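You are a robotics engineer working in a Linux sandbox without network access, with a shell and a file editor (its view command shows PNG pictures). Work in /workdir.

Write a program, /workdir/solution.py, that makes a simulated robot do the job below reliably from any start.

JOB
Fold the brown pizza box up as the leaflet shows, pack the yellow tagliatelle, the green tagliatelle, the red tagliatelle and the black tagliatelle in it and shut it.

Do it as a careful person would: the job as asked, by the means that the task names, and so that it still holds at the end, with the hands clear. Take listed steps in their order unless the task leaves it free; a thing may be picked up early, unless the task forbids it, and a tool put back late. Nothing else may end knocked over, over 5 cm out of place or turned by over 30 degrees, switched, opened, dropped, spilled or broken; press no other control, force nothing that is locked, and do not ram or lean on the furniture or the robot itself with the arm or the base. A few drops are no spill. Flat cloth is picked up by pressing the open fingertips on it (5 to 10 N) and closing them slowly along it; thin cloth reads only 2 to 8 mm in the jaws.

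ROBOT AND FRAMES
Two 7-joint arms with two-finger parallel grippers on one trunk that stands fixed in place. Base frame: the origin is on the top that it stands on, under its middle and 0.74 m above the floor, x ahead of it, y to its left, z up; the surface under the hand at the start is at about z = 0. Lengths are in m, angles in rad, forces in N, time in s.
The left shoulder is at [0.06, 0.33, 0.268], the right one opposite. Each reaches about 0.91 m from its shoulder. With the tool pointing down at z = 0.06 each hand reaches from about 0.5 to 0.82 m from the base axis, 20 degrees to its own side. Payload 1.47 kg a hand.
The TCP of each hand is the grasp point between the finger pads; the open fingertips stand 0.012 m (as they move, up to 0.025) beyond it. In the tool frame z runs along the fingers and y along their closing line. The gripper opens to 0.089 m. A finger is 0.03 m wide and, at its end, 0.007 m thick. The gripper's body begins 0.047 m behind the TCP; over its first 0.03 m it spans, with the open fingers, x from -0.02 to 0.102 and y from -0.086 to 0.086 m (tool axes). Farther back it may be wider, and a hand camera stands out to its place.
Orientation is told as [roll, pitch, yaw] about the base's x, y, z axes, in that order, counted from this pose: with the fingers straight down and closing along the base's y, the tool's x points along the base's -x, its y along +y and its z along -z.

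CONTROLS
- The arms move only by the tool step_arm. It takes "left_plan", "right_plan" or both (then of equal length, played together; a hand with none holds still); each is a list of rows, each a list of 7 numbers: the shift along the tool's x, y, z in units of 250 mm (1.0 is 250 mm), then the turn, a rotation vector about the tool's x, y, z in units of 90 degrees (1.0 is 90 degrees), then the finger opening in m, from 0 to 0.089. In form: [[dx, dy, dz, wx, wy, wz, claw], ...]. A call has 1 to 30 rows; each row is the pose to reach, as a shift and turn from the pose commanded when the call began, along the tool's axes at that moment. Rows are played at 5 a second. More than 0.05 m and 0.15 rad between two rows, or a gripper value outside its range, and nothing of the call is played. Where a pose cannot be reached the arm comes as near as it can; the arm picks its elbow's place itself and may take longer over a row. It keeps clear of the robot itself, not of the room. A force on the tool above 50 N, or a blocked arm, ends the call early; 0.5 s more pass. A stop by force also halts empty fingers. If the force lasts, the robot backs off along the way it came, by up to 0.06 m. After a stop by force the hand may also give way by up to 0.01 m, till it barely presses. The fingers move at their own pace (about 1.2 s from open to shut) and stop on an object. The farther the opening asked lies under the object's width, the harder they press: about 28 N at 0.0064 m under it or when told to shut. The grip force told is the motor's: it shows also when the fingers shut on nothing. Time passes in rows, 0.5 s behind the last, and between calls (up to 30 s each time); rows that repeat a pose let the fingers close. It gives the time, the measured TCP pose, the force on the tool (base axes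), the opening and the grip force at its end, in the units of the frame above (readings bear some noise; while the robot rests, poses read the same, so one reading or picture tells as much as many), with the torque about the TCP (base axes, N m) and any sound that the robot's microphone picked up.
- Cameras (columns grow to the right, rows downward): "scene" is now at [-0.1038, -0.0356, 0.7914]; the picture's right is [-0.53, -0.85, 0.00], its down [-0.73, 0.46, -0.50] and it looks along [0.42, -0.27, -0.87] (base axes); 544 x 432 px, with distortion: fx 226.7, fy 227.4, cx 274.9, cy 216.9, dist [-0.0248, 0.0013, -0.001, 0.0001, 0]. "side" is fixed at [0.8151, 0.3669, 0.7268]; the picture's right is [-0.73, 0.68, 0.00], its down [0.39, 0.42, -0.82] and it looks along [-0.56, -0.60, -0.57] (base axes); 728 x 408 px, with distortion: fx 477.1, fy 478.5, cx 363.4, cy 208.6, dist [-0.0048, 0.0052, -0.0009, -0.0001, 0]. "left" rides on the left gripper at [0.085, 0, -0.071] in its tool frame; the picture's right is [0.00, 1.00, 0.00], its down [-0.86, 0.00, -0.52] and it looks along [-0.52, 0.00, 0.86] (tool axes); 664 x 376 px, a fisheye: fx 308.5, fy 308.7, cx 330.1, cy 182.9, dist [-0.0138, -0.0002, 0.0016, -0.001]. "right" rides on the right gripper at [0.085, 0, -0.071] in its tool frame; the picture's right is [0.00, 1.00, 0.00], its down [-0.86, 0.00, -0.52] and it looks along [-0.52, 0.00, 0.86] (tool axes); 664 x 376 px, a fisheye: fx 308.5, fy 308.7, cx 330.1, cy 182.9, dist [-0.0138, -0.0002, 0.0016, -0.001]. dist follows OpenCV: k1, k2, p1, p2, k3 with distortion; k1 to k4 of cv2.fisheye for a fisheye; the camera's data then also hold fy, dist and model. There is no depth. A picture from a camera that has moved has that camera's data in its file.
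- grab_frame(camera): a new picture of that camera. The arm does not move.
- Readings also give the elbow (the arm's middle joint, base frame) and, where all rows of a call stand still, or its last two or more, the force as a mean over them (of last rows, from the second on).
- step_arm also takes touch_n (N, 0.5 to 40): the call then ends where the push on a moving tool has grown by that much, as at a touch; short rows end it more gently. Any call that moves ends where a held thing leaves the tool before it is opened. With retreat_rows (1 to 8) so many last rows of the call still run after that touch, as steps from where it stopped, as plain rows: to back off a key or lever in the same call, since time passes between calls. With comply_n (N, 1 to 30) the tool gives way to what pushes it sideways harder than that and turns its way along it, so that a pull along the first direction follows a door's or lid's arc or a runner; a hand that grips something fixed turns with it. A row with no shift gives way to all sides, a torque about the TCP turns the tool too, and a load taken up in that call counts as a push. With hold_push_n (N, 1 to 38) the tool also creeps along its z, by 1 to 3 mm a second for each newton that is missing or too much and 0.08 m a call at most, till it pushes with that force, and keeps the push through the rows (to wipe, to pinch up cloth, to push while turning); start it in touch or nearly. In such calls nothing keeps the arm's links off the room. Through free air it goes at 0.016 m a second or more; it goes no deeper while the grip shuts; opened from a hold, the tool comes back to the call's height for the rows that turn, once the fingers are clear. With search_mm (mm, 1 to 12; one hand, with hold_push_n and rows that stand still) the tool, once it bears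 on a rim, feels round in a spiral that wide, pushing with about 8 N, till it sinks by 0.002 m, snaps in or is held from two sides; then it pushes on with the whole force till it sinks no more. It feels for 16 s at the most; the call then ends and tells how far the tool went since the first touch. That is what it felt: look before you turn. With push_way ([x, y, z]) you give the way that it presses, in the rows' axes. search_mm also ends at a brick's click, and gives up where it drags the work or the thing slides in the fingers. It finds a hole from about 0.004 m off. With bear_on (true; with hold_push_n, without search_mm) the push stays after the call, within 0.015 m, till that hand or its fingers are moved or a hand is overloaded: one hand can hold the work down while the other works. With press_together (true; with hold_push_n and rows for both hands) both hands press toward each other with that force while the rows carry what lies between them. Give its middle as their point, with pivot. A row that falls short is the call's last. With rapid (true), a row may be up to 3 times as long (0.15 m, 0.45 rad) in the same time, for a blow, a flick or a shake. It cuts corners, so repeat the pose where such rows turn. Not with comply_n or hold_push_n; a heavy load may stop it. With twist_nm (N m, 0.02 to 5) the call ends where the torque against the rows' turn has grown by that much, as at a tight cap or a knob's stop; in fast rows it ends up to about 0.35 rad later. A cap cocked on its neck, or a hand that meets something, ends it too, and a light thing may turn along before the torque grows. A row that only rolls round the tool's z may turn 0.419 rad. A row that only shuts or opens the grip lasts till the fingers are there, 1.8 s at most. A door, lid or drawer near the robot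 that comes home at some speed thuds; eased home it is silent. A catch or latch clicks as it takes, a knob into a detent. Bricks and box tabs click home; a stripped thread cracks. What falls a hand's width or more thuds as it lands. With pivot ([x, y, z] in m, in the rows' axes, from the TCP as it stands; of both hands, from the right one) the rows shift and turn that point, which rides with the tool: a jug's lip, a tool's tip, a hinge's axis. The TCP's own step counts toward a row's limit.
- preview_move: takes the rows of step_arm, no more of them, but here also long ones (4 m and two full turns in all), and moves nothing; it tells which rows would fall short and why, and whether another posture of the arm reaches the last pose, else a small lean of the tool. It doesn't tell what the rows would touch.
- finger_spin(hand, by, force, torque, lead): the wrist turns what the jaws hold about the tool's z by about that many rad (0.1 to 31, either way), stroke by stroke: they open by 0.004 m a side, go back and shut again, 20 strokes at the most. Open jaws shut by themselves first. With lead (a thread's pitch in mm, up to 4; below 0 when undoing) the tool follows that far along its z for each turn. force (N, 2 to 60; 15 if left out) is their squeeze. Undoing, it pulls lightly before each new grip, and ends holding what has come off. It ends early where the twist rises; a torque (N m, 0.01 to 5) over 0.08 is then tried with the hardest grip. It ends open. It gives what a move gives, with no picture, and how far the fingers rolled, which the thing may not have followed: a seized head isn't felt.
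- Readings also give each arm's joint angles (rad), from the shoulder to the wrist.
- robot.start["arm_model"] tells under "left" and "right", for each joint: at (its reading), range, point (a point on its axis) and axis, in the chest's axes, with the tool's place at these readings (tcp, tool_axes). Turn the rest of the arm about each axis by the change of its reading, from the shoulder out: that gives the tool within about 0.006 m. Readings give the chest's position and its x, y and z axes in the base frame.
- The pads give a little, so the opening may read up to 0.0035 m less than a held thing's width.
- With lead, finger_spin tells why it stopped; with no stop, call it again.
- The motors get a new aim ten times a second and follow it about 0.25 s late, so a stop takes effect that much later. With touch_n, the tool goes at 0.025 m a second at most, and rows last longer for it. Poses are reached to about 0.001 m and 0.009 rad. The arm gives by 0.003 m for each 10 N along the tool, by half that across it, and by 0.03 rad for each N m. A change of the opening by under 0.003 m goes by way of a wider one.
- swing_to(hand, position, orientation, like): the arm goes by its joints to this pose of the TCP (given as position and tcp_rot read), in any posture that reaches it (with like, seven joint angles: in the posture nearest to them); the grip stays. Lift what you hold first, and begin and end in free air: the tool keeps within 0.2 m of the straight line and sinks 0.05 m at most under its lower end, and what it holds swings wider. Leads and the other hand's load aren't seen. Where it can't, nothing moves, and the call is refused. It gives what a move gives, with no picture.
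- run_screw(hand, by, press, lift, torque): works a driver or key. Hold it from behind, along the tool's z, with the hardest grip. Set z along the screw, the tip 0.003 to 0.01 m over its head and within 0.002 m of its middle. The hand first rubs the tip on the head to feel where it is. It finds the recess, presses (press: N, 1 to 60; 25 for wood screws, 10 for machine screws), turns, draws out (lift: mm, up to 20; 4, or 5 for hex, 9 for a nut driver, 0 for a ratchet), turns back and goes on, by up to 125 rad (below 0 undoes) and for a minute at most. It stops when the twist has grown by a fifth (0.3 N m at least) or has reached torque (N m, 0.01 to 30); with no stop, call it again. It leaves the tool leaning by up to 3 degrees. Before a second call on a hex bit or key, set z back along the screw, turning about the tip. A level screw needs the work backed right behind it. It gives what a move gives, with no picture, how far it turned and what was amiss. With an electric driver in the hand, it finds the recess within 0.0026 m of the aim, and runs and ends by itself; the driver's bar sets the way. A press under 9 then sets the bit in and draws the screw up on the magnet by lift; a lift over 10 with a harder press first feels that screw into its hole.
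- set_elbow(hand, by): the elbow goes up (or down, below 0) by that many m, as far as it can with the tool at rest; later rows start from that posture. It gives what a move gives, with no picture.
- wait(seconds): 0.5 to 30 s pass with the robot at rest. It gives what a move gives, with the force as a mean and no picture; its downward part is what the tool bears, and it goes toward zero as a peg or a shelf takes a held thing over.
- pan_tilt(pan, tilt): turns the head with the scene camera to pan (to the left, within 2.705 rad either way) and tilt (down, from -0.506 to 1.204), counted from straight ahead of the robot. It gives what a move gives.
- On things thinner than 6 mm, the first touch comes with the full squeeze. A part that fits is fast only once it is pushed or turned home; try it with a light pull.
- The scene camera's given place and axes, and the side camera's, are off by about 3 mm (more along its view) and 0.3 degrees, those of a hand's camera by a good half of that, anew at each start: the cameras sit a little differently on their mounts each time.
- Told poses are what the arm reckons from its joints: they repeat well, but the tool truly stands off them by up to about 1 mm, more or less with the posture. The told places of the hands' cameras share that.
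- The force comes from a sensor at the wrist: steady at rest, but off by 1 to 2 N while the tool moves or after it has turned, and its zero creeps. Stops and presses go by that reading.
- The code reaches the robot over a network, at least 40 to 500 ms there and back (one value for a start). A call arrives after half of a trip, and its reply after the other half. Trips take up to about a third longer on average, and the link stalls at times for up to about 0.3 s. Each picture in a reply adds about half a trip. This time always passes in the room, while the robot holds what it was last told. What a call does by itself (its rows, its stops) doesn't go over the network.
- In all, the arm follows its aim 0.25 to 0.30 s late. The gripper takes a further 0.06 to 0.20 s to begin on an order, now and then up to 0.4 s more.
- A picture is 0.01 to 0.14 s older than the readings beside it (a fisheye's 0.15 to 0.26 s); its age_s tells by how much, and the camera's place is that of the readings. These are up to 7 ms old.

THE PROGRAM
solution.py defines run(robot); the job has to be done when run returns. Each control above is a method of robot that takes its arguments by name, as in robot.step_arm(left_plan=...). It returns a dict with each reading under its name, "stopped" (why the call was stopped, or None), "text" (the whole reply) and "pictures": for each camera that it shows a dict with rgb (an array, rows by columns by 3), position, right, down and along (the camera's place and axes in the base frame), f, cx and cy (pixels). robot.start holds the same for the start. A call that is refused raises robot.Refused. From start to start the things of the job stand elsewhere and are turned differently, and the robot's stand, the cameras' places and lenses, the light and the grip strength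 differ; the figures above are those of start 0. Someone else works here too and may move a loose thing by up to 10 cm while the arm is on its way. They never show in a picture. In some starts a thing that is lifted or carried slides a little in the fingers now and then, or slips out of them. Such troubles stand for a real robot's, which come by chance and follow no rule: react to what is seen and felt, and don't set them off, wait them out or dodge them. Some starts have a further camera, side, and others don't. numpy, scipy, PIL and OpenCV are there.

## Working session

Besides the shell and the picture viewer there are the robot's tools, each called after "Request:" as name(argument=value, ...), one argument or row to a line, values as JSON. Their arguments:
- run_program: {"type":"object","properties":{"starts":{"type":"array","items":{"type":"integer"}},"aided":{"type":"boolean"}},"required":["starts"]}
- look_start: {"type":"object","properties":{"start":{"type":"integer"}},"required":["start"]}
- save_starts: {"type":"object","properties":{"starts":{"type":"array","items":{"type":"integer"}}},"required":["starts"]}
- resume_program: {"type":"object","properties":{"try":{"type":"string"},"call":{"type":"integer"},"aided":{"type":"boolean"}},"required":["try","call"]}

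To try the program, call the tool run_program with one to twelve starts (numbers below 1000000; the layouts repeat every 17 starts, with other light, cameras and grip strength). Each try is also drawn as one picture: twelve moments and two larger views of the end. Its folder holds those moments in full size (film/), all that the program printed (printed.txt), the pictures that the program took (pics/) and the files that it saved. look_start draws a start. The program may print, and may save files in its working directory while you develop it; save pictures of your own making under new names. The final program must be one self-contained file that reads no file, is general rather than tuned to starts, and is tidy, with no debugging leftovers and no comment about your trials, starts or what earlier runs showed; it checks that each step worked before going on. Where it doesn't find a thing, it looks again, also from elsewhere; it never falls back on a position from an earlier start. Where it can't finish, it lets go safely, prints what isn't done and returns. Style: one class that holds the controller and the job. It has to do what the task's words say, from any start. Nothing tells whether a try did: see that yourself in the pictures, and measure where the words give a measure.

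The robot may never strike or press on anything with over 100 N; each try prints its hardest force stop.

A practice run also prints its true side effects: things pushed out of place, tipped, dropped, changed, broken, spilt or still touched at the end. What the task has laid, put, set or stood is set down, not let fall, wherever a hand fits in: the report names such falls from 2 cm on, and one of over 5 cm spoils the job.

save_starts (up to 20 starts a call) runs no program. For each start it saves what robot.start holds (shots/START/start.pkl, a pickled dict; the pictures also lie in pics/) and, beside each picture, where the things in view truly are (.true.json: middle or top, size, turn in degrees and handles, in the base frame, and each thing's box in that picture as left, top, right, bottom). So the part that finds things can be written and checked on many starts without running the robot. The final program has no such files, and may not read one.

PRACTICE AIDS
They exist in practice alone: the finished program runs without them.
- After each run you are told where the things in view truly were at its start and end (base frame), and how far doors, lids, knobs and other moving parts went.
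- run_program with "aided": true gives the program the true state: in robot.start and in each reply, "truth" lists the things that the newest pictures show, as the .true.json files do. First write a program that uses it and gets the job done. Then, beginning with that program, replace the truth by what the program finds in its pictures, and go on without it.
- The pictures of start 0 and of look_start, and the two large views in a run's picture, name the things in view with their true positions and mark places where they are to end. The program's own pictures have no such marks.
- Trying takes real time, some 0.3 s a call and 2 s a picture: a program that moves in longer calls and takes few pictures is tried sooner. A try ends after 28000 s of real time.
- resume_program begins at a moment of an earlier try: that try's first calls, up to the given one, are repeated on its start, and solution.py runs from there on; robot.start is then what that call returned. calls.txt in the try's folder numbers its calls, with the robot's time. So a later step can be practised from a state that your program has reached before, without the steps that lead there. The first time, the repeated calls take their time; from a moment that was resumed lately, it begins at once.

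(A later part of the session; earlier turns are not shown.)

```bash
cd /workdir && cat src/c_core.py
```

```text
class PizzaBoxJob:
    """Drives both arms: looks, plans their postures, folds the box, packs it and shuts it."""

    def __init__(self, robot):
        self.robot = robot
        self.now = robot.start
        self.arms = {hand: read_arm(robot.start, hand) for hand in HANDS}
        self.aim = {hand: self.pose(hand) for hand in HANDS}
        self.vias = {}
        self.shunned = [np.full(7, np.inf)]
        self.heard = ""
        self.place = self.leaflet = self.table = self.clutter = self.room = None
        self.folds = dict.fromkeys(PANELS, 0.0)
        self.nests = {}
        self.tints = {}
        self.mounts, self.mount_doubt = np.zeros_like(MOUNT_DOUBT), np.diag(MOUNT_DOUBT ** 2)
        self.bent = set()
        self.done = []

    # ---- readings and plain moves ----

    def pose(self, hand):
        rot = Rotation.from_euler("xyz", self.now[hand + "_tcp_rot"]).as_matrix() @ TOOL_DOWN
        return np.array(self.now[hand + "_position"]), rot, float(np.clip(self.now[hand + "_opening"], 0, WIDE))

    def tip(self, hand):
        p, rot, gap = self.pose(hand)
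        return p + rot[:, 2] * fingertip(gap)

    def joints(self, hand):
        return np.array(self.now[hand + "_joint angles"])

    def force(self, hand):
        return np.array(self.now[hand + "_contact_force"])

    def try_move(self, hand, poses, step=0.04, turn_step=0.14, **options):
        """Plays a path of poses with one hand; tells whether it ran to its end."""
        path = between([self.aim[hand], *poses], step, turn_step)
        while path:
            p0, r0, _ = self.aim[hand]
            part = path[:30]
            rows = [[*(r0.T @ (p - p0) / 0.25).tolist(),
                     *(Rotation.from_matrix(r0.T @ rot).as_rotvec() / (np.pi / 2)).tolist(), float(gap)]
                    for p, rot, gap in part]
            self.now = self.robot.step_arm(**{hand + "_plan": rows}, **options)
            self.heard += self.now["text"]
            stopped = self.now["stopped"] or ""
            if not stopped and "out of reach" not in self.now["text"]:
                self.aim[hand] = (*self.pose(hand)[:2], part[-1][2]) if "hold_push_n" in options else part[-1]
                path = path[30:]
                continue
            self.log("STOP", hand, stopped[:11] + stopped[28:90], [line[-40:] for line in self.now["text"].split("\n") if "reach" in line], when="as was asked" not in stopped)
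            row = re.search(r"row (\d+)", stopped)
            row = min(int(row[1]), len(part)) if row else len(part)
            self.aim[hand] = (*self.pose(hand)[:2], part[row - 1][2])
            if "measured one" in stopped:
                self.aim[OTHER[hand]] = (*self.pose(OTHER[hand])[:2], self.aim[OTHER[hand]][2])
            if "left the tool" not in stopped:
                return False
            path = between([self.aim[hand], *path[row - 1:]], step * 1.01, turn_step * 1.01)
        return True

    def move(self, hand, poses, **options):
        if not self.try_move(hand, poses, **options):
            raise Hitch(f"the {hand} arm was stopped")

    def shift(self, hand, by, **options):
        self.move(hand, [(self.aim[hand][0] + by, *self.aim[hand][1:])], **options)

    def grip(self, hand, gap):
        self.try_move(hand, [(*self.aim[hand][:2], gap)])

    def wait(self, seconds):
        self.now = self.robot.wait(seconds=seconds)

    def swing(self, hand, q, halvings=2):
        """Takes an arm to a posture by its joints; where the robot refuses that, in shorter stretches or by rows."""
        p, rot = forward(self.arms[hand], q)[:2]
        angles = Rotation.from_matrix(rot @ TOOL_DOWN).as_euler("xyz")
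        try:
            self.now = self.robot.swing_to(hand=hand, position=p.tolist(), orientation=angles.tolist(), like=q.tolist())
        except self.robot.Refused as refusal:
            self.trace("REFUSED", hand, halvings, self.joints(hand), q, self.joints(OTHER[hand]), refusal)
            if halvings:
                return all(self.swing(hand, via, halvings - 1) for via in ((self.joints(hand) + q) / 2, q))
            self.log("BY ROWS", hand)
            poses = zip(*forward(self.arms[hand], np.linspace(self.joints(hand), q, 5)[1:])[:2])
            return (self.try_move(hand, [(*pose, self.aim[hand][2]) for pose in poses], step=0.025)
                    and np.abs(self.joints(hand) - q).max() < 0.4)
        self.aim[hand] = (*(self.pose(hand)[:2] if self.now["stopped"] else (p, rot)), self.aim[hand][2])
        self.log("SWING", hand, self.now["stopped"], self.joints(hand) - q, self.force(hand), when=self.now["stopped"] or np.abs(self.joints(hand) - q).max() > 0.15)
        return not self.now["stopped"]

    def retreat(self):
        """Lets go of the card and takes both hands up out of the box."""
        for hand in HANDS:
            if self.now[hand + "_grasp_force"] > 2 and self.now[hand + "_opening"] > 0.002:
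                self.grip(hand, min(self.now[hand + "_opening"] + 0.015, WIDE))
            rise = 0.11 - self.tip(hand)[2]
            if rise > 0.01:
                self.try_move(hand, [raised(self.aim[hand], 0.01), raised(self.aim[hand], rise)], step=0.02)

    # ---- keeping clear ----

    def fixed_parts(self):
        """The camera mast and the arms' columns, as capsules."""
        return TRUNK + [(arm["point"][0] * [1, 1, 0], arm["point"][0], 0.07) for arm in self.arms.values()]

    def fixed_distance(self, points):
        return np.min([capsule_distance(points, a, b) - radius for a, b, radius in self.fixed_parts()], 0)

    def wall_distance(self, points):
        """The distance to the wall at the table's left end."""
        return self.table[4] + 0.02 - seen_from(self.table, points)[..., 1]

    def map_room(self):
        points = MAP[::2, ::2, None] + np.arange(42)[:, None] * 2 * CELL * Z
        self.room = np.min([self.fixed_distance(points), self.wall_distance(points),
                            leaflet_distance(self.leaflet, points)], 0)

    def room_gap(self, points, radii):
        """The gap from each set of balls to the leaflet, the wall, the camera mast and the arms' columns."""
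        return (sample(self.room, points, 2 * CELL) - radii).min(-1)

    def balls(self, hand, q, gap):
        p, rot, links, _ = forward(self.arms[hand], q)
        return np.concatenate([links, hand_balls(p, rot, gap)], -2)

    def arm_gap(self, hand, balls):
        """The gap from an arm to the room and to its own upper parts."""
        radii = self.arms[hand]["radius"]
        gap = self.room_gap(balls[..., 4:, :], radii[4:])
        gap = np.minimum(gap, (self.wall_distance(balls[..., 2:4, :]) - radii[2:4]).min(-1))
        inner = np.linalg.norm(balls[..., :5, None, :] - balls[..., None, 13:, :], axis=-1)
        return np.minimum(gap, (inner - radii[:5, None] - radii[13:]).min((-1, -2)) - 0.012)

    def joint_room(self, hand, q):
        low, high = self.arms[hand]["range"].T
        shunned = np.abs(q[..., None, :] - self.shunned).max(-1).min(-1) < 0.25
        return np.minimum(q - low, high - q).min(-1) * ~shunned

    def postures(self, hand, strokes, keep=40, handicap=0.0):
        """The best ways for an arm to play any one of several paths, each with the balls that it sweeps."""
        arm = self.arms[hand]
        keys = np.unique(np.linspace(0, len(strokes[0]) - 1, 8).round().astype(int))
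        p, rot, gap = (np.array([[stroke[k][i] for k in keys] for stroke in strokes]) for i in range(3))
        handicap = np.broadcast_to(handicap, len(strokes))
        able = np.flatnonzero(self.room_gap(hand_balls(p, rot, gap), HAND_RADII).min(1) > 0)
        q = backward(arm, p[able, 0, None], rot[able, 0, None], np.linspace(-2.85, 2.85, 20))
        which = np.broadcast_to(able[:, None], q.shape[:-1]).ravel()
        q = q.reshape(-1, 7)
        good = (self.joint_room(hand, q) > 0.1) & (np.abs(q[:, 1]) < 1.25) & (np.abs(q[:, 2]) < 1.9)
        which, q = which[good], q[good]
        if not len(which):
            return []
        oddness = (0.15 * np.abs(q - self.joints(hand)).max(1) + 1.2 * (np.cos(q[:, 4]) < 0) + 0.15 * q[:, 2] ** 2
                   + handicap[which])
        order = fairly_ranked(oddness + 0.3 * np.abs(np.sin(q[:, 4])), which)[:max(500, 4 * keep)]
        which, oddness, path = which[order], oddness[order], [q[order]]
        for k in range(1, len(keys)):
            path.append(follow(arm, path[-1], p[which, k], rot[which, k]))
        path = np.stack(path, 1)
        tcp, axes, links, _ = forward(arm, path)
        balls = np.concatenate([links, hand_balls(tcp, axes, gap[which])], -2)
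        clear, room = self.arm_gap(hand, balls).min(1), self.joint_room(hand, path).min(1)
        good = (clear > 0) & (room > 0.08) & (np.linalg.norm(tcp - p[which], axis=-1).max(1) < 0.002)
        straight_wrist = np.maximum(0, 0.3 - np.abs(path[:, :, 5]).min(1)) + 0.3 * (np.ptp(np.sign(path[:, :, 5]), axis=1) > 0)
        cost = (oddness + crowding(clear) + 4 * np.maximum(0, 0.25 - room) + 2.5 * straight_wrist
                + 0.15 * np.abs(np.diff(path, axis=1)).max(2).sum(1) + 0.3 * np.abs(np.sin(path[:, :, 4])).mean(1))
        order = np.flatnonzero(good)[fairly_ranked(cost[good], which[good])][:keep]
        return [Way(cost[k], which[k], path[k, 0], balls[k].reshape(-1, 3)) for k in order]

    def pair_gaps(self, hand, balls, other_balls):
        """The gaps between each set of balls that one arm sweeps and each that the other one sweeps."""
        a, b = np.array(balls), np.array(other_balls)
        return gaps_between(a, np.resize(self.arms[hand]["berth"], a.shape[1]),
                            b, np.resize(self.arms[OTHER[hand]]["berth"], b.shape[1]))

    def posture_gap(self, hand, q, other):
        """The gap from an arm in each posture q to everything, while the other arm stands at other."""
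        balls, radii = self.balls(hand, q, self.aim[hand][2]), self.arms[hand]["radius"]
        apart = self.pair_gaps(hand, balls.reshape(-1, len(radii), 3), [self.balls(OTHER[hand], other, self.aim[OTHER[hand]][2])])
        gap = np.minimum(self.arm_gap(hand, balls), box_gap(self.place, self.folds, balls, radii, 0.03) - 0.005)
        return np.minimum(gap, apart.reshape(gap.shape))

    def can_swing(self, hand, start, end, other):
        """Tells for pairs of postures whether the joints may go straight from one to the other."""
        start, end = np.broadcast_arrays(np.atleast_2d(start), np.atleast_2d(end))
        share = np.linspace(0, 1, 16)
        q = start[:, None] + (end - start)[:, None] * share[:, None]
        gap, tcp = self.posture_gap(hand, q, other), forward(self.arms[hand], q)[0]
        allowed = np.minimum(gap[:, :1] + 0.1 * share, gap[:, -1:] + 0.1 * (1 - share)) - 0.002
        stray = np.linalg.norm(tcp - tcp[:, :1] - (tcp[:, -1:] - tcp[:, :1]) * share[:, None], axis=-1).max(1)
        sink = np.minimum(tcp[:, 0, 2], tcp[:, -1, 2]) - tcp[..., 2].min(1)
        return (stray < 0.18) & (sink < 0.04) & (gap >= np.minimum(allowed, 0.015)).all(1)

    def via_postures(self, hand):
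        """Postures in free air that a swing may pass through, the most natural ones first."""
        if hand not in self.vias:
            shoulder, rng = self.arms[hand]["point"][0], np.random.default_rng(1)
            inward, strokes = -np.sign(shoulder[1]), []
            for _ in range(110):
                reach, bearing = rng.uniform(0.22, 0.45), inward * rng.uniform(-0.7, 1.3)
                point = shoulder * [1, 1, 0] + [reach * np.cos(bearing), reach * np.sin(bearing), rng.uniform(0.14, 0.38)]
                strokes.append([(point, turn(Z, rng.uniform(-np.pi, np.pi)) @ TOOL_DOWN, WIDE)])
            q = np.array([way.posture for way in self.postures(hand, strokes, keep=10000)])
            q = q[self.arm_gap(hand, self.balls(hand, q, WIDE)) > 0.025]
            oddness = np.abs(q[:, 2]) + np.abs(q[:, 4])
            chosen, apart = [], np.full(len(q), 10.0)
            for _ in range(120):
                chosen.append(np.argmax(apart / (1 + oddness)))
                apart = np.minimum(apart, np.linalg.norm(q - q[chosen[-1]], axis=1))
            self.vias[hand] = q[chosen]
        return self.vias[hand]

    def escapes(self, hand, q):
        """Postures into which an arm comes from q by taking its tool up and away from its own column."""
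        arm = self.arms[hand]
        p, rot = forward(arm, q)[:2]
        radial = (p - arm["point"][0]) * [1, 1, 0]
        up, out, swivel = np.array(list(itertools.product((0.08, 0.2), (0, 0.12), (-0.9, -0.4, 0, 0.4, 0.9)))).T
        q = np.tile(q, (len(up), 1))
        for share in (0.5, 1):
            spin = turn(Z, share * swivel)
            q = follow(arm, q, p - radial + apply(spin, radial + share * out[:, None] * unit(radial)) + share * up[:, None] * Z,
                       spin @ rot)
        return q

    def route(self, hand, start, end, other, rounds):
        """The postures to swing through from start to end, or None: grows a tree from either end."""
        if np.abs(end - start).max() < 0.01:
            return []
        if self.posture_gap(hand, end, other) < -0.001:
            return None
        if self.can_swing(hand, start, end, other)[0]:
            return [end]
        rng, trees, tried = np.random.default_rng(2), [[[start]], [[end]]], set()
        for attempt in range(rounds + 1):
            for tree in trees:
                tips = np.array([branch[-1] for branch in tree])
                if attempt == 0:
                    q = self.escapes(hand, tips[0])
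                else:
                    roots = rng.integers(len(tips), size=80 * (attempt > 1))
                    q = np.vstack([self.via_postures(hand)[attempt % 2::2], tips[roots] + rng.normal(0, 0.35, (len(roots), 7))])
                q = q[(self.joint_room(hand, q) > 0.1) & (self.posture_gap(hand, q, other) > 0.015)]
                apart = np.abs(q[:, None] - tips).max(2)
                q, apart = q[apart.min(1) > 0], apart[apart.min(1) > 0]
                if len(q):
                    good = self.can_swing(hand, tips[apart.argmin(1)], q, other)
                    tree += [tree[k] + [node] for k, node in zip(apart.argmin(1)[good], q[good])]
            tips = [np.array([branch[-1] for branch in tree]) for tree in trees]
            effort = [np.array([swing_time(branch) for branch in tree]) for tree in trees]
            apart = np.abs(tips[0][:, None] - tips[1]).max(2)
            total = effort[0][:, None] + effort[1] + 2 * apart + (apart > 0)
            pairs = [pair for pair in zip(*np.unravel_index(np.argsort(total, None), total.shape)) if pair not in tried][:100]
            tried.update(pairs)
            if pairs:
                a, b = np.transpose(pairs)
                for k in np.flatnonzero(self.can_swing(hand, tips[0][a], tips[1][b], other))[:1]:
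                    return self.shortened(hand, trees[0][a[k]] + trees[1][b[k]][::-1], other)
        return None

    def shortened(self, hand, path, other):
        out, at = [], 0
        while at < len(path) - 1:
            good = self.can_swing(hand, path[at], path[at + 1:], other)
            good[0] = True
            at += 1 + np.flatnonzero(good)[-1]
            out.append(path[at])
        return out

    def waiting_postures(self, hand, swept):
        """Postures, handiest first, in which an arm is clear of the balls that the other one sweeps."""
        q = np.vstack([self.joints(hand), self.via_postures(hand)])
        balls, radii = self.balls(hand, q, self.aim[hand][2]), self.arms[hand]["radius"]
        gap = self.pair_gaps(hand, balls, [swept])[:, 0]
        gap[1:] = np.minimum(gap[1:], box_gap(self.place, self.folds, balls[1:], radii))
        cost = np.abs(q - q[0]).max(1) - 12 * np.minimum(gap, 0.15)
        cost[1:] += 2 + np.abs(q[1:, 2]) + np.abs(q[1:, 4])
        return q[gap > 0.02][np.argsort(cost[gap > 0.02])]

    def schedule(self, goals):
        """An order of swings that takes the arms to their goal postures, or None."""
        start = {hand: self.joints(hand) for hand in HANDS}
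        direct = [[(hand, goals[hand]), (OTHER[hand], goals[OTHER[hand]])] for hand in HANDS]
        aside = {}
        for hand in HANDS:
            sweep = np.linspace(start[OTHER[hand]], goals[OTHER[hand]], 6)
            aside[hand] = self.waiting_postures(hand, self.balls(OTHER[hand], sweep, WIDE).reshape(-1, 3))[:3]
        one_aside = [[(hand, aside[hand][k]), *order] for k in range(3) for hand, order in zip(HANDS[::-1], direct)
                     if k < len(aside[hand])]
        both_aside = [[first[0], second[0], *order] for first, second in itertools.permutations(one_aside[:2])
                      for order in direct]
        for orders, rounds in ((direct, 1), (one_aside[:2], 1), (one_aside[2:], 1), (direct, 4), (one_aside[:2], 4),
                               (both_aside, 4)):
            found = [swings for swings in (self.swings_for(order, start, rounds) for order in orders) if swings is not None]
            if found:
                return min(found, key=lambda swings: sum(
                    swing_time([start[hand]] + [q for h, q in swings if h == hand]) for hand in HANDS))
        return None

    def swings_for(self, order, start, rounds):
        at, swings = dict(start), []
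        for hand, q in order:
            route = self.route(hand, at[hand], q, at[OTHER[hand]], rounds)
            if route is None:
                return None
            swings += [(hand, via) for via in route]
            at[hand] = q
        return swings

    def arrange(self, goals, gaps):
        """Swings the arms to their goal postures and sets their openings; tells whether that worked."""
        for hand, gap in gaps.items():
            if gap < self.aim[hand][2] - 0.003:
                self.grip(hand, gap)
        swings = self.schedule(goals)
        self.log("NO ROUTE", when=swings is None)
        if swings is None:
            return False
        for hand, q in swings:
            if not self.swing(hand, q):
                self.shunned += [q, goals[hand]]
                return False
        for hand, gap in gaps.items():
            if gap > self.aim[hand][2] + 0.003:
                self.grip(hand, gap)
        return True

    def solo_plans(self, strokes, hands=HANDS, handicap=0.0):
        """Plans, best first, to play one of the strokes with one hand while the other one keeps out of the way."""
        plans = []
        for hand in hands:
            for way in self.postures(hand, strokes, 6, handicap):
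                for rest in self.waiting_postures(OTHER[hand], way.balls)[:1]:
                    shift = np.abs(rest - self.joints(OTHER[hand])).max()
                    plans.append(Plan(way.cost + 0.15 * shift + 0.2 * (shift > 0), hand, way.stroke,
                                      {hand: way.posture, OTHER[hand]: rest}))
        return self.varied(plans)

    def duo_plans(self, place, task):
        """Plans, best first, for both hands to do a task on the box at a place."""
        def there(paths):
            return [[placed(place, pose) for pose in path] for path in paths]

        sweep = self.sweep_cost(place, task)
        if sweep == np.inf:
            return []
        handicap = np.broadcast_to(task.handicap, (len(task.strokes), len(task.holds)))
        strokes, holds, plans = there(task.strokes), there(task.holds), []
        for hand in HANDS:
            ways = self.postures(hand, strokes, 24, handicap.min(1))
            props = self.postures(OTHER[hand], holds, 120) if ways else []
            if not props:
                continue
            sequels = sum(min((way.cost for way in self.postures(player, there(paths), 1)), default=np.inf)
                          for player, paths in zip((hand, OTHER[hand]), task.sequels))
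            gaps = self.pair_gaps(hand, [way.balls for way in ways], [way.balls for way in props])
            cost = (handicap - handicap.min(1, keepdims=True))[np.ix_([w.stroke for w in ways], [w.stroke for w in props])]
            cost += np.add.outer([way.cost for way in ways], [way.cost for way in props]) + sweep + 0.6 * sequels
            cost = np.where(gaps > 0, cost + crowding(gaps), np.inf)
            pairs = {*enumerate(cost.argmin(1)), *zip(cost.argmin(0), itertools.count())}
            plans += [Plan(cost[i, j], hand, ways[i].stroke, {hand: ways[i].posture, OTHER[hand]: props[j].posture},
                           props[j].stroke) for i, j in pairs if cost[i, j] < np.inf]
        return self.varied(plans)

    def varied(self, plans, count=5):
        """The best few plans that differ in the arms' postures."""
        chosen = []
        for plan in sorted(plans, key=lambda plan: plan.cost):
            if len(chosen) < count and all(max(np.abs(plan.goals[hand] - other.goals[hand]).max() for hand in HANDS) > 0.7
                                           for other in chosen):
                chosen.append(plan)
        return chosen

    def routable(self, plans, limit=np.inf):
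        """The plans from the first one on that costs less than the limit and whose postures the arms can get to."""
        for k, plan in enumerate(plans[:3]):
            if plan.cost < limit and self.schedule(plan.goals) is not None:
                return plans[k:]
        return []
```

```bash
cd /workdir && cat src/d_place.py src/f_see.py src/g_run.py
```

```text
    # ---- finding room for the box ----

    def sweep_cost(self, places, task):
        """The cost of the card's passing near the room, and of the fingers' passing near loose things."""
        places = np.asarray(places)
        rot, shift = inverse(turn(Z, places[..., 2])), places[..., None, :] * [1, 1, 0]
        gap = self.room_gap(task.sweep @ rot + shift, 0.0)
        tips = np.array([stroke[1][0] for stroke in task.strokes[::3]])
        loose = sample(self.clutter, tips @ rot + shift).min(-1) - 0.015
        return np.where(gap > 0.002, 0.4 * crowding(gap) + 0.5 * crowding(np.maximum(loose, -0.01)), np.inf)

    def rough_costs(self, places, task):
        """A quick estimate of what a task costs at each of many places."""
        def reach(paths):
            spine = np.array([[[p + rot[:, 2] * depth for depth in (0.01, -0.08, -0.27)]
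                               for p, rot, _ in (path[k] for k in np.linspace(1, len(path) - 1, 4).astype(int))]
                              for path in paths])
            spine = spine[np.unique((spine[:, :, 2] / 0.05).round().reshape(len(spine), -1), axis=0, return_index=True)[1]]
            spine = spine[::len(spine) // 16 + 1]
            points = (spine.reshape(-1, 3) @ inverse(turn(Z, places[:, 2])) + places[:, None] * [1, 1, 0]).reshape(-1, *spine.shape)
            gap = self.room_gap(points, np.array([0.02, 0.055, 0.06])).min(2)
            costs = {}
            for hand, arm in self.arms.items():
                way = points[..., 2, :2] - arm["point"][0, :2]
                stretch = np.interp(np.linalg.norm(way, axis=-1), [0.13, 0.19, 0.27, 0.34, 0.6, 0.66, 0.72],
                                    [6, 1.4, 0.9, 0.2, 0.3, 1, 6])
                cost = stretch.max(2) + crowding(gap) + 3 * (gap < 0)
                costs[hand] = cost.min(1), points[np.arange(len(places)), cost.argmin(1), :, 2, 1].mean(1)
            return costs

        work, hold, *sequels = (reach(paths) for paths in (task.strokes, task.holds, *task.sequels))
        totals = []
        for hand, leftward in zip(HANDS, (1, -1)):
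            crossing = np.maximum(0, 0.08 - leftward * (work[hand][1] - hold[OTHER[hand]][1]))
            totals.append(work[hand][0] + hold[OTHER[hand]][0] + 6 * crossing
                          + sum(0.6 * sequel[player][0] for sequel, player in zip(sequels, (hand, OTHER[hand]))))
        return np.minimum(*totals) + self.sweep_cost(places, task)

    def chart(self, turns):
        """A grid of places for the box (yaw, x, y), and for each how much the card there is in something's way."""
        loose = np.min([self.clutter, leaflet_distance(self.leaflet, MAP), self.wall_distance(MAP)], 0)
        inside = (self.table[3:] - np.abs(seen_from(self.table, MAP)[..., :2])).min(-1)
        fixed = self.fixed_distance(MAP + 0.02 * Z)
        nuisance = (loose < 0.002) + 0.015 * (fixed < 0) + 0.003 * (inside < 0)
        offset = ((self.place[:2] - MAP[0, 0, :2]) / CELL).round().astype(int) % 2
        cells = np.s_[offset[0]::2, offset[1]::2]
        places, hits, gaps = [], [], []
        for yaw in self.place[2] + 2 * np.pi * np.arange(turns) / turns:
            whole, standing = np.zeros((2, 81, 81), np.uint8)
            for outline in outlines((0, 0, yaw), self.folds).values():
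                for shape in (whole, standing)[:1 + (outline[:, 2].max() > 0.015)]:
                    cv2.fillPoly(shape, [(16 * (outline[:, 1::-1] / CELL + 40)).round().astype(np.int32)], 1, shift=4)
            gap = cv2.erode(loose.astype("f4"), whole - cv2.erode(whole, None))
            gaps.append(np.minimum(gap, cv2.erode(fixed.astype("f4"), standing) if standing.any() else 1)[cells])
            hits.append((cv2.filter2D(nuisance, -1, whole.astype(float)) + 5 * (inside < 0.07))[cells])
            places.append(MAP[cells] + yaw * Z)
        gaps, start = np.array(gaps), np.linalg.norm(places[0][..., :2] - self.place[:2], axis=-1).argmin()
        blocked = gaps < min(0.001, gaps.flat[start] - 0.001)
        return np.array(places), np.maximum(hits, 0) + 1.5 * np.clip(1 - gaps / 0.02, 0, 2) ** 2 + 200 * blocked

    def slide_paths(self, places, hits):
        """The effort of sliding the box to each charted place, and a function that gives the path to one."""
        node = np.arange(hits.size).reshape(hits.shape)
        start = np.linalg.norm(places[0, ..., :2] - self.place[:2], axis=-1).argmin()
        toll = np.maximum(hits - hits.flat[start], 0)
        pairs = [(node[:, :-1], node[:, 1:], 0.02), (node[:, :, :-1], node[:, :, 1:], 0.02), (node, np.roll(node, 1, 0), 0.035)]
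        a, b, length = (np.concatenate([np.broadcast_to(pair[k], pair[0].shape).ravel() for pair in pairs]) for k in range(3))
        graph = sparse.csr_matrix((length * (1 + 3 * (toll.flat[a] + toll.flat[b])), (a, b)), (hits.size,) * 2)
        effort, before = sparse.csgraph.dijkstra(graph, False, start, True)

        def straightened(cells):
            line = np.linspace(cells[0], cells[-1], len(cells))
            tolls = [ndimage.map_coordinates(toll, path.T, order=1, mode="grid-wrap").sum() for path in (line, cells)]
            if len(cells) < 3 or tolls[0] < 1.2 * tolls[1] + 0.5:
                return [cells[-1]]
            return straightened(cells[:len(cells) // 2 + 1]) + straightened(cells[len(cells) // 2:])

        def path_to(goal):
            nodes = [goal]
            while nodes[-1] != start:
                nodes.append(before[nodes[-1]])
            cells = np.array(np.unravel_index(nodes[::-1], hits.shape), float).T
            cells[:, 0] = np.unwrap(cells[:, 0], period=len(hits))
            corners = np.array(straightened(cells))
            steps = [2 * CELL, 2 * CELL, 2 * np.pi / len(hits)]
            return np.vstack([self.place, places[0, 0, 0] + corners[:, [1, 2, 0]] * steps])

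        return effort, path_to

    def better_path(self, tasks, later, cost_here):
        """A path to a place where one of the tasks is easier than here, or None. Later tasks count a little."""
        places, hits = self.chart(36 if self.walls() else 1)
        effort, path_to = self.slide_paths(places, hits)
        places, extra = places.reshape(-1, 3), (1.2 if self.walls() else 4) * effort + 0.5 * hits.ravel()
        near = np.flatnonzero(extra < extra.min() + 3)
        near = np.r_[effort.argmin(), np.random.default_rng(len(self.heard)).permutation(near)[:4000]]
        rough = np.array([self.rough_costs(places[near], task) for task in tasks])
        rest = np.minimum(rough, 4)
        extra = extra[near] + 0.5 * (rest.sum(0) - rest.min(0)) / max(len(tasks) - 1, 1) ** 0.5
        extra += sum(0.3 * np.minimum(self.rough_costs(places[near], task), 4) / len(later) ** 0.5 for task in later)
        score, found = rough.min(0) + extra, []
        for attempt in range(30):
            k = score.argmin()
            if score[k] == np.inf or attempt >= 8 and len(found) >= 4:
                break
            plans = self.duo_plans(places[near[k]], tasks[rough[:, k].argmin()]) if k else []
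            self.trace("candidate", places[near[k]] * [1, 1, 57.3], rough[:, k], extra[k], plans[0].cost if plans else None)
            if plans:
                found.append((plans[0].cost + extra[k], near[k], plans))
            apart = places[near] - places[near[k]]
            apart = np.hypot(np.linalg.norm(apart[:, :2], axis=1), 0.2 * wrap(apart[:, 2]))
            score += 0.6 * np.exp(-(apart / 0.06) ** 2)
            score[k] = np.inf
        here, goal = self.place, None
        for cost, node, plans in sorted(found, key=lambda entry: entry[0])[:4]:
            self.place = places[node]
            if cost < cost_here + extra[0] - 0.7 and self.routable(plans, plans[0].cost + 0.5):
                goal = node
                break
        self.place = here
        return None if goal is None else path_to(goal)

    def make_room(self, names, later):
        """Moves the box till one of the named steps can be done well; gives that step, its task and its plans."""
        for attempt in range(8):
            tasks = [self.task(name, self.folds) for name in names]
            cost, choice = np.inf, None
            for k in np.argsort([self.rough_costs(self.place[None], task)[0] for task in tasks])[:2]:
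                plans = self.routable(self.duo_plans(self.place, tasks[k]), cost)
                if plans:
                    cost, choice = plans[0].cost, (names[k], tasks[k], plans)
            self.trace("here", choice and choice[0], round(cost, 2))
            if cost < EASY + 0.6 * len(tasks[0].sequels) + 0.4 * attempt + 0.8 * (not self.walls()):
                break
            folds = {**self.folds, **{key: angle for name in names for key, angle in RESTS[name].items()}}
            path = self.better_path(tasks, [self.task(name, folds) for name in later], cost)
            if path is None or not (self.slide if self.walls() else self.drag)(path):
                break
            self.look("moved")
            choice = None
        if choice is None:
            raise Hitch("there is no room to work on the box")
        return choice

    def walls(self):
        """Where the box can be taken hold of: points on its standing walls, each with the way outward."""
        grips = []
        for name, offsets in (("right side", (-0.05, 0, 0.05)), ("left side", (-0.05, 0, 0.05)), ("front wall", (0,)),
                              ("right lid wing", (0,)), ("left lid wing", (0,))):
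            if self.folds[name] > 70 and ("lid" not in name or self.folds["back wall"] < 5):
                _, crease, out, _ = PANELS[name]
                point = crease - 0.0033 * out * (name == "front wall")
                grips += [(point * [1, 1, 0] + offset * np.cross(Z, out), out) for offset in offsets]
        return grips

    def slide(self, path):
        """Takes the box by one of its standing walls and slides it as far along a path as one grip allows."""
        along = np.r_[0, np.cumsum(np.linalg.norm(np.diff(path, axis=0) * [1, 1, 0.2], axis=1))]
        depth, gap = (0.036, 0.03) if self.folds["back wall"] > 5 else (0.02, 0.044)
        grips = [(tip_pose(point + (depth + 0.015 * abs(np.sin(tilt))) * Z, upright(sign * out) @ turn(Y, tilt), 0.0), tilt)
                 for (point, out), sign, tilt in itertools.product(self.walls(), (1, -1), (0, -0.35, 0.35))]
        for share, limit in ((1, 2.2), (0.65, 2.5), (0.4, 3), (1, 5), (0.2, np.inf)):
            marks = np.linspace(0, share * along[-1], int(share * along[-1] / 0.015) + 2)
            places = np.transpose([np.interp(marks, along, column) for column in path.T])
            keys = places[np.linspace(0, len(places) - 1, 6).round().astype(int)]
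            strokes = [[raised(placed(keys[0], (*shut[:2], gap)), 0.075), *(placed(key, shut) for key in keys),
                        raised(placed(keys[-1], (*shut[:2], gap)), 0.075)] for shut, _ in grips]
            room = np.array([box_gap(HOME, self.folds, hand_balls(*shut[:2], gap)[4:], HAND_RADII[4:]) for shut, _ in grips])
            handicap = np.abs([tilt for _, tilt in grips]) - 100 * np.minimum(room + 0.005, 0)
            for plan in self.solo_plans(strokes, HANDS, handicap)[:3]:
                if plan.cost < limit and self.arrange(plan.goals, {plan.hand: gap}):
                    self.log("slide", round(plan.cost, 2), plan.hand, share, places[-1] * [1, 1, 57.3], len(path) - 1)
                    if self.stayed("slide"):
                        self.pull(plan.hand, grips[plan.stroke][0], gap, places)
                    return True
        return False

    def pull(self, hand, shut, gap, places):
        self.move(hand, [placed(self.place, (*shut[:2], gap))], step=0.025)
        self.grip(hand, 0.0)
        if self.now[hand + "_opening"] < 0.0008:
            raise Hitch("the fingers missed the wall")
        error, fading = self.place - places[0], np.linspace(1, 0, len(places))[:, None]
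        self.move(hand, [placed(place, shut) for place in (places + error * fading)[1:]], step=0.02, turn_step=0.1)
        self.place = places[-1].copy()
        self.grip(hand, gap)
        self.shift(hand, 0.075 * Z)

    def drag(self, path):
        """Presses the fingertips on the flat blank and draws it along the first leg of a path."""
        way = (path[1] - path[0]) * [1, 1, 0]
        way *= min(1, 0.13 / np.linalg.norm(way))
        stride = way * DRAG_SLIP + 0.008 * unit(way)
        holds = self.hold_strokes([(0, 0), (0, 0.06), (0, 0.12), (0, 0.2)], -Y, self.folds, leans=(0,), sides=(-0.3, 0, 0.3))
        strokes = [[placed(self.place + share * stride, pose) for share, pose in ((0, over), (0, touch), (1, touch), (1, over))]
                   for over, touch in holds]
        for plan in self.solo_plans(strokes, HANDS, [3 * abs(touch[0][1] - 0.06) for _, touch in holds])[:4]:
            if self.arrange(plan.goals, {plan.hand: 0.0}):
                self.log("drag", round(plan.cost, 2), plan.hand, (self.place + way) * [1, 1, 57.3])
                if self.stayed("drag"):
                    self.press(plan.hand, holds[plan.stroke], -20 * Z)
                    self.shift(plan.hand, stride, step=0.006, hold_push_n=22, push_way=(-self.aim[plan.hand][1][2]).tolist())
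                    self.place = self.place + way
                    self.shift(plan.hand, 0.012 * Z, step=0.006)
                    self.shift(plan.hand, 0.085 * Z)
                return True
        return False

    def stayed(self, tag):
        """Looks once more from where the hands hover; tells whether the box is still where it was planned for."""
        before = self.place.copy()
        self.look("before " + tag)
        return np.linalg.norm((self.place - before) * [1, 1, 0.3]) < 0.015

    # ---- seeing ----

    def view(self, camera, picture):
        centres = [self.balls(hand, self.joints(hand), self.pose(hand)[2]) for hand in HANDS]
        radii = [self.arms[hand]["radius"] for hand in HANDS]
        for a, b, radius in self.fixed_parts():
            centres.append(np.linspace(a, b, int(np.linalg.norm(np.subtract(b, a)) / radius) + 2))
            radii.append(np.full(len(centres[-1]), radius))
        clear = uncovered(picture, np.vstack(centres), np.concatenate(radii))
        return View(camera, picture, layers(picture, self.tints[camera], clear), 1.0 if camera in HANDS else 0.4)

    def box_sheets(self, views):
        """What the views tell about the box around its place. The leaflet's drawings and the board look like card."""
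        grid, sheets = table_grid(placed(self.place, (0.08 * Y, TOOL_DOWN, 0))[0], 0.52, 0.004), []
        corners = np.vstack(list(outlines(self.place, self.folds).values()))
        for view in views:
            area, rims = (cv2.GaussianBlur(layer, (0, 0), 0.8) for layer in seen_at(view, grid, "box", "rim"))
            sheet = Sheet(view.picture["position"], grid[0, 0, :2], 0.004, area)
            leaflet = ndimage.binary_dilation(cover(sheet, leaflet_solids(self.leaflet)), iterations=2)
            hides = leaflet_distance(self.leaflet, np.linspace(sheet.eye, corners, 40)[:-2]).min() < 0
            trust = view.weight * ~(leaflet & (hides | (area > 0))) * ((area < 0) | (sample(self.clutter, grid) > 0.005))
            sheets.append(sheet._replace(area=trust * np.minimum(area, 0.6 * area), rims=RIM_WEIGHT * trust * rims))
        return sheets

    def loose_parts(self):
        """The panels that have been bent and that the front wall or the lid doesn't hold fast."""
        fast = set()
        if self.is_folded("inner wall"):
            fast = {name for name in PANELS if "side" in name or "front" in name} | set(RESTS["inner wall"])
        if self.folds["lid"] > 45:
            fast |= {name for name in PANELS if name not in ("lid", "back wall")}
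        return [name for name in PANELS if name in self.bent - fast]

    def guess_box(self, views):
        """Roughly the place and the folds that best explain the views, as one row of numbers."""
        expected = np.r_[self.place, [self.folds[name] for name in FOLDS]]
        doubt, sheets, loose = np.r_[0.01, 0.01, 0.04, np.full(len(FOLDS), 10.0)], self.box_sheets(views), self.loose_parts()
        rims = {name: points for name, points in RIMS.items() if name in loose or name == "base"}

        def score(values):
            frames = panel_frames(values[:3], dict(zip(FOLDS, values[3:])))
            return (support(sheets, carried(SLABS, frames), carried(rims, frames))
                    - PRIOR * np.log1p(np.abs(values - expected) / doubt).sum())

        axes, moves = np.eye(len(expected)), turn(Z, self.place[2]).T
        moves[2] = 4 * (Z + 0.07 * moves[0])
        moves = moves @ axes[:3]
        best, top = climb(score, expected, 0.024 * moves, 4)
        for guess in FOLD_GUESSES:
            if set(guess) <= set(loose):
                values = best.copy()
                values[[3 + FOLDS.index(name) for name in guess]] = list(guess.values())
                best, top = max((best, top), (values, score(values)), key=lambda entry: entry[1])
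        return climb(score, best, np.vstack([0.004 * moves, 8 * axes[[3 + FOLDS.index(name) for name in loose]]]), 2)[0]

    def fit_box(self, views):
        """Fits the box to its outline in the views, and learns on the way how the cameras sit on their mounts."""
        values, loose = self.guess_box(views), self.loose_parts()
        count, jumped = len(values), np.linalg.norm((values[:3] - self.place) * [1, 1, 0.3]) > 0.012
        prior = np.r_[values[:3] if jumped else self.place, values[3:], self.mounts]
        doubt = np.r_[0.004, 0.004, 0.02, [6.0 if name in loose else 0.7 for name in FOLDS]]
        stiffness = linalg.block_diag(np.diag(doubt ** -2), np.linalg.inv(self.mount_doubt))
        values = np.r_[values, self.mounts]

        def edges_at(values):
            return carried(EDGES, panel_frames(values[:3], dict(zip(FOLDS, values[3:]))))

        for tolerance in (0.005, 0.003, 0.002, 0.0012, 0.0012):
            edges, nudges = edges_at(values), 0.01 * np.diag(doubt)
            solids = carried(SLABS, panel_frames(values[:3], dict(zip(FOLDS, values[3:]))))
            motion = np.stack([(edges_at(values[:count] + nudge) - edges)[:, 0] / nudge.sum() for nudge in nudges], -1)
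            normal, pull = stiffness.copy(), stiffness @ (prior - values)
            for view in views:
                mount = count + 6 * CAMERAS.index(view.camera) + np.arange(6)
                axes = np.array([view.picture[key] for key in ("right", "down", "along")])
                eye, spin = view.picture["position"] + values[mount[:3]] @ axes, values[mount[3:]] @ axes
                turned = dict(zip(("right", "down", "along"), axes + np.cross(spin, axes)), position=eye)
                chosen, across, offset, pixel = outline_offsets(view._replace(picture={**view.picture, **turned}), solids, edges)
                rows = np.zeros((len(chosen), len(values)))
                rows[:, :count] = np.einsum("nk,nkp->np", across, motion[chosen])
                rows[:, mount] = -np.hstack([across @ axes.T, np.cross(edges[chosen, 0] - eye, across) @ axes.T])
                weight = 1 / (EDGE_NOISE ** 2 + (3 * pixel) ** 2) / (1 + (offset / (tolerance + pixel)) ** 2) ** 2
                normal += rows.T @ (rows * weight[:, None])
                pull += rows.T @ (offset * weight)
            values = values + np.linalg.solve(normal, pull)
        covariance = np.linalg.inv(normal)
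        self.place, self.mounts = values[:3], values[count:]
        self.mount_doubt = covariance[count:, count:] + (MOUNT_DRIFT * np.diag(MOUNT_DOUBT)) ** 2
        self.folds.update(zip(FOLDS, values[3:count]))
        return np.sqrt(np.diag(covariance)[:3])

    # ---- the job ----

    def is_folded(self, name):
        return all(self.folds[key] > angle - SLACK[key.split()[-1]] for key, angle in RESTS[name].items())

    def fold(self, names, later):
        """Does the steps of one stage, the handiest first, and does again those that didn't take."""
        for _ in range(len(names) + 5):
            todo = [name for name in names if not self.is_folded(name)]
            if not todo:
                self.done += names
                return
            try:
                self.do_step(*self.make_room(todo, later))
            except Hitch as hitch:
                self.log("HITCH", hitch)
                self.retreat()
            self.look("after")
        raise Hitch("could not fold the " + " and the ".join(todo))

    def pack(self, colour):
        for _ in range(6):
            try:
                self.put(colour, *self.pick(colour))
            except Hitch as hitch:
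                self.log("HITCH", hitch)
                self.retreat()
            self.look("packed")
            if self.is_packed(colour):
                self.done.append(colour)
                return
        raise Hitch(f"could not pack the {colour} tagliatelle")

    def is_packed(self, colour):
        x, y, z = seen_from(self.place, self.nests[colour])
        return max(abs(x), abs(y)) < 0.07 and z < 0.015

    def run(self):
        try:
            self.survey()
            for names, later in zip(STAGES[:-1], STAGES[1:]):
                self.fold(names, later)
            self.make_room(STAGES[-1], ())
            for colour in NEST_SPOTS:
                self.pack(colour)
            self.fold(STAGES[-1], ())
            print("The box is folded, packed and shut.")
        except Hitch as hitch:
            self.retreat()
            print(f"Not finished: {hitch}.")
```

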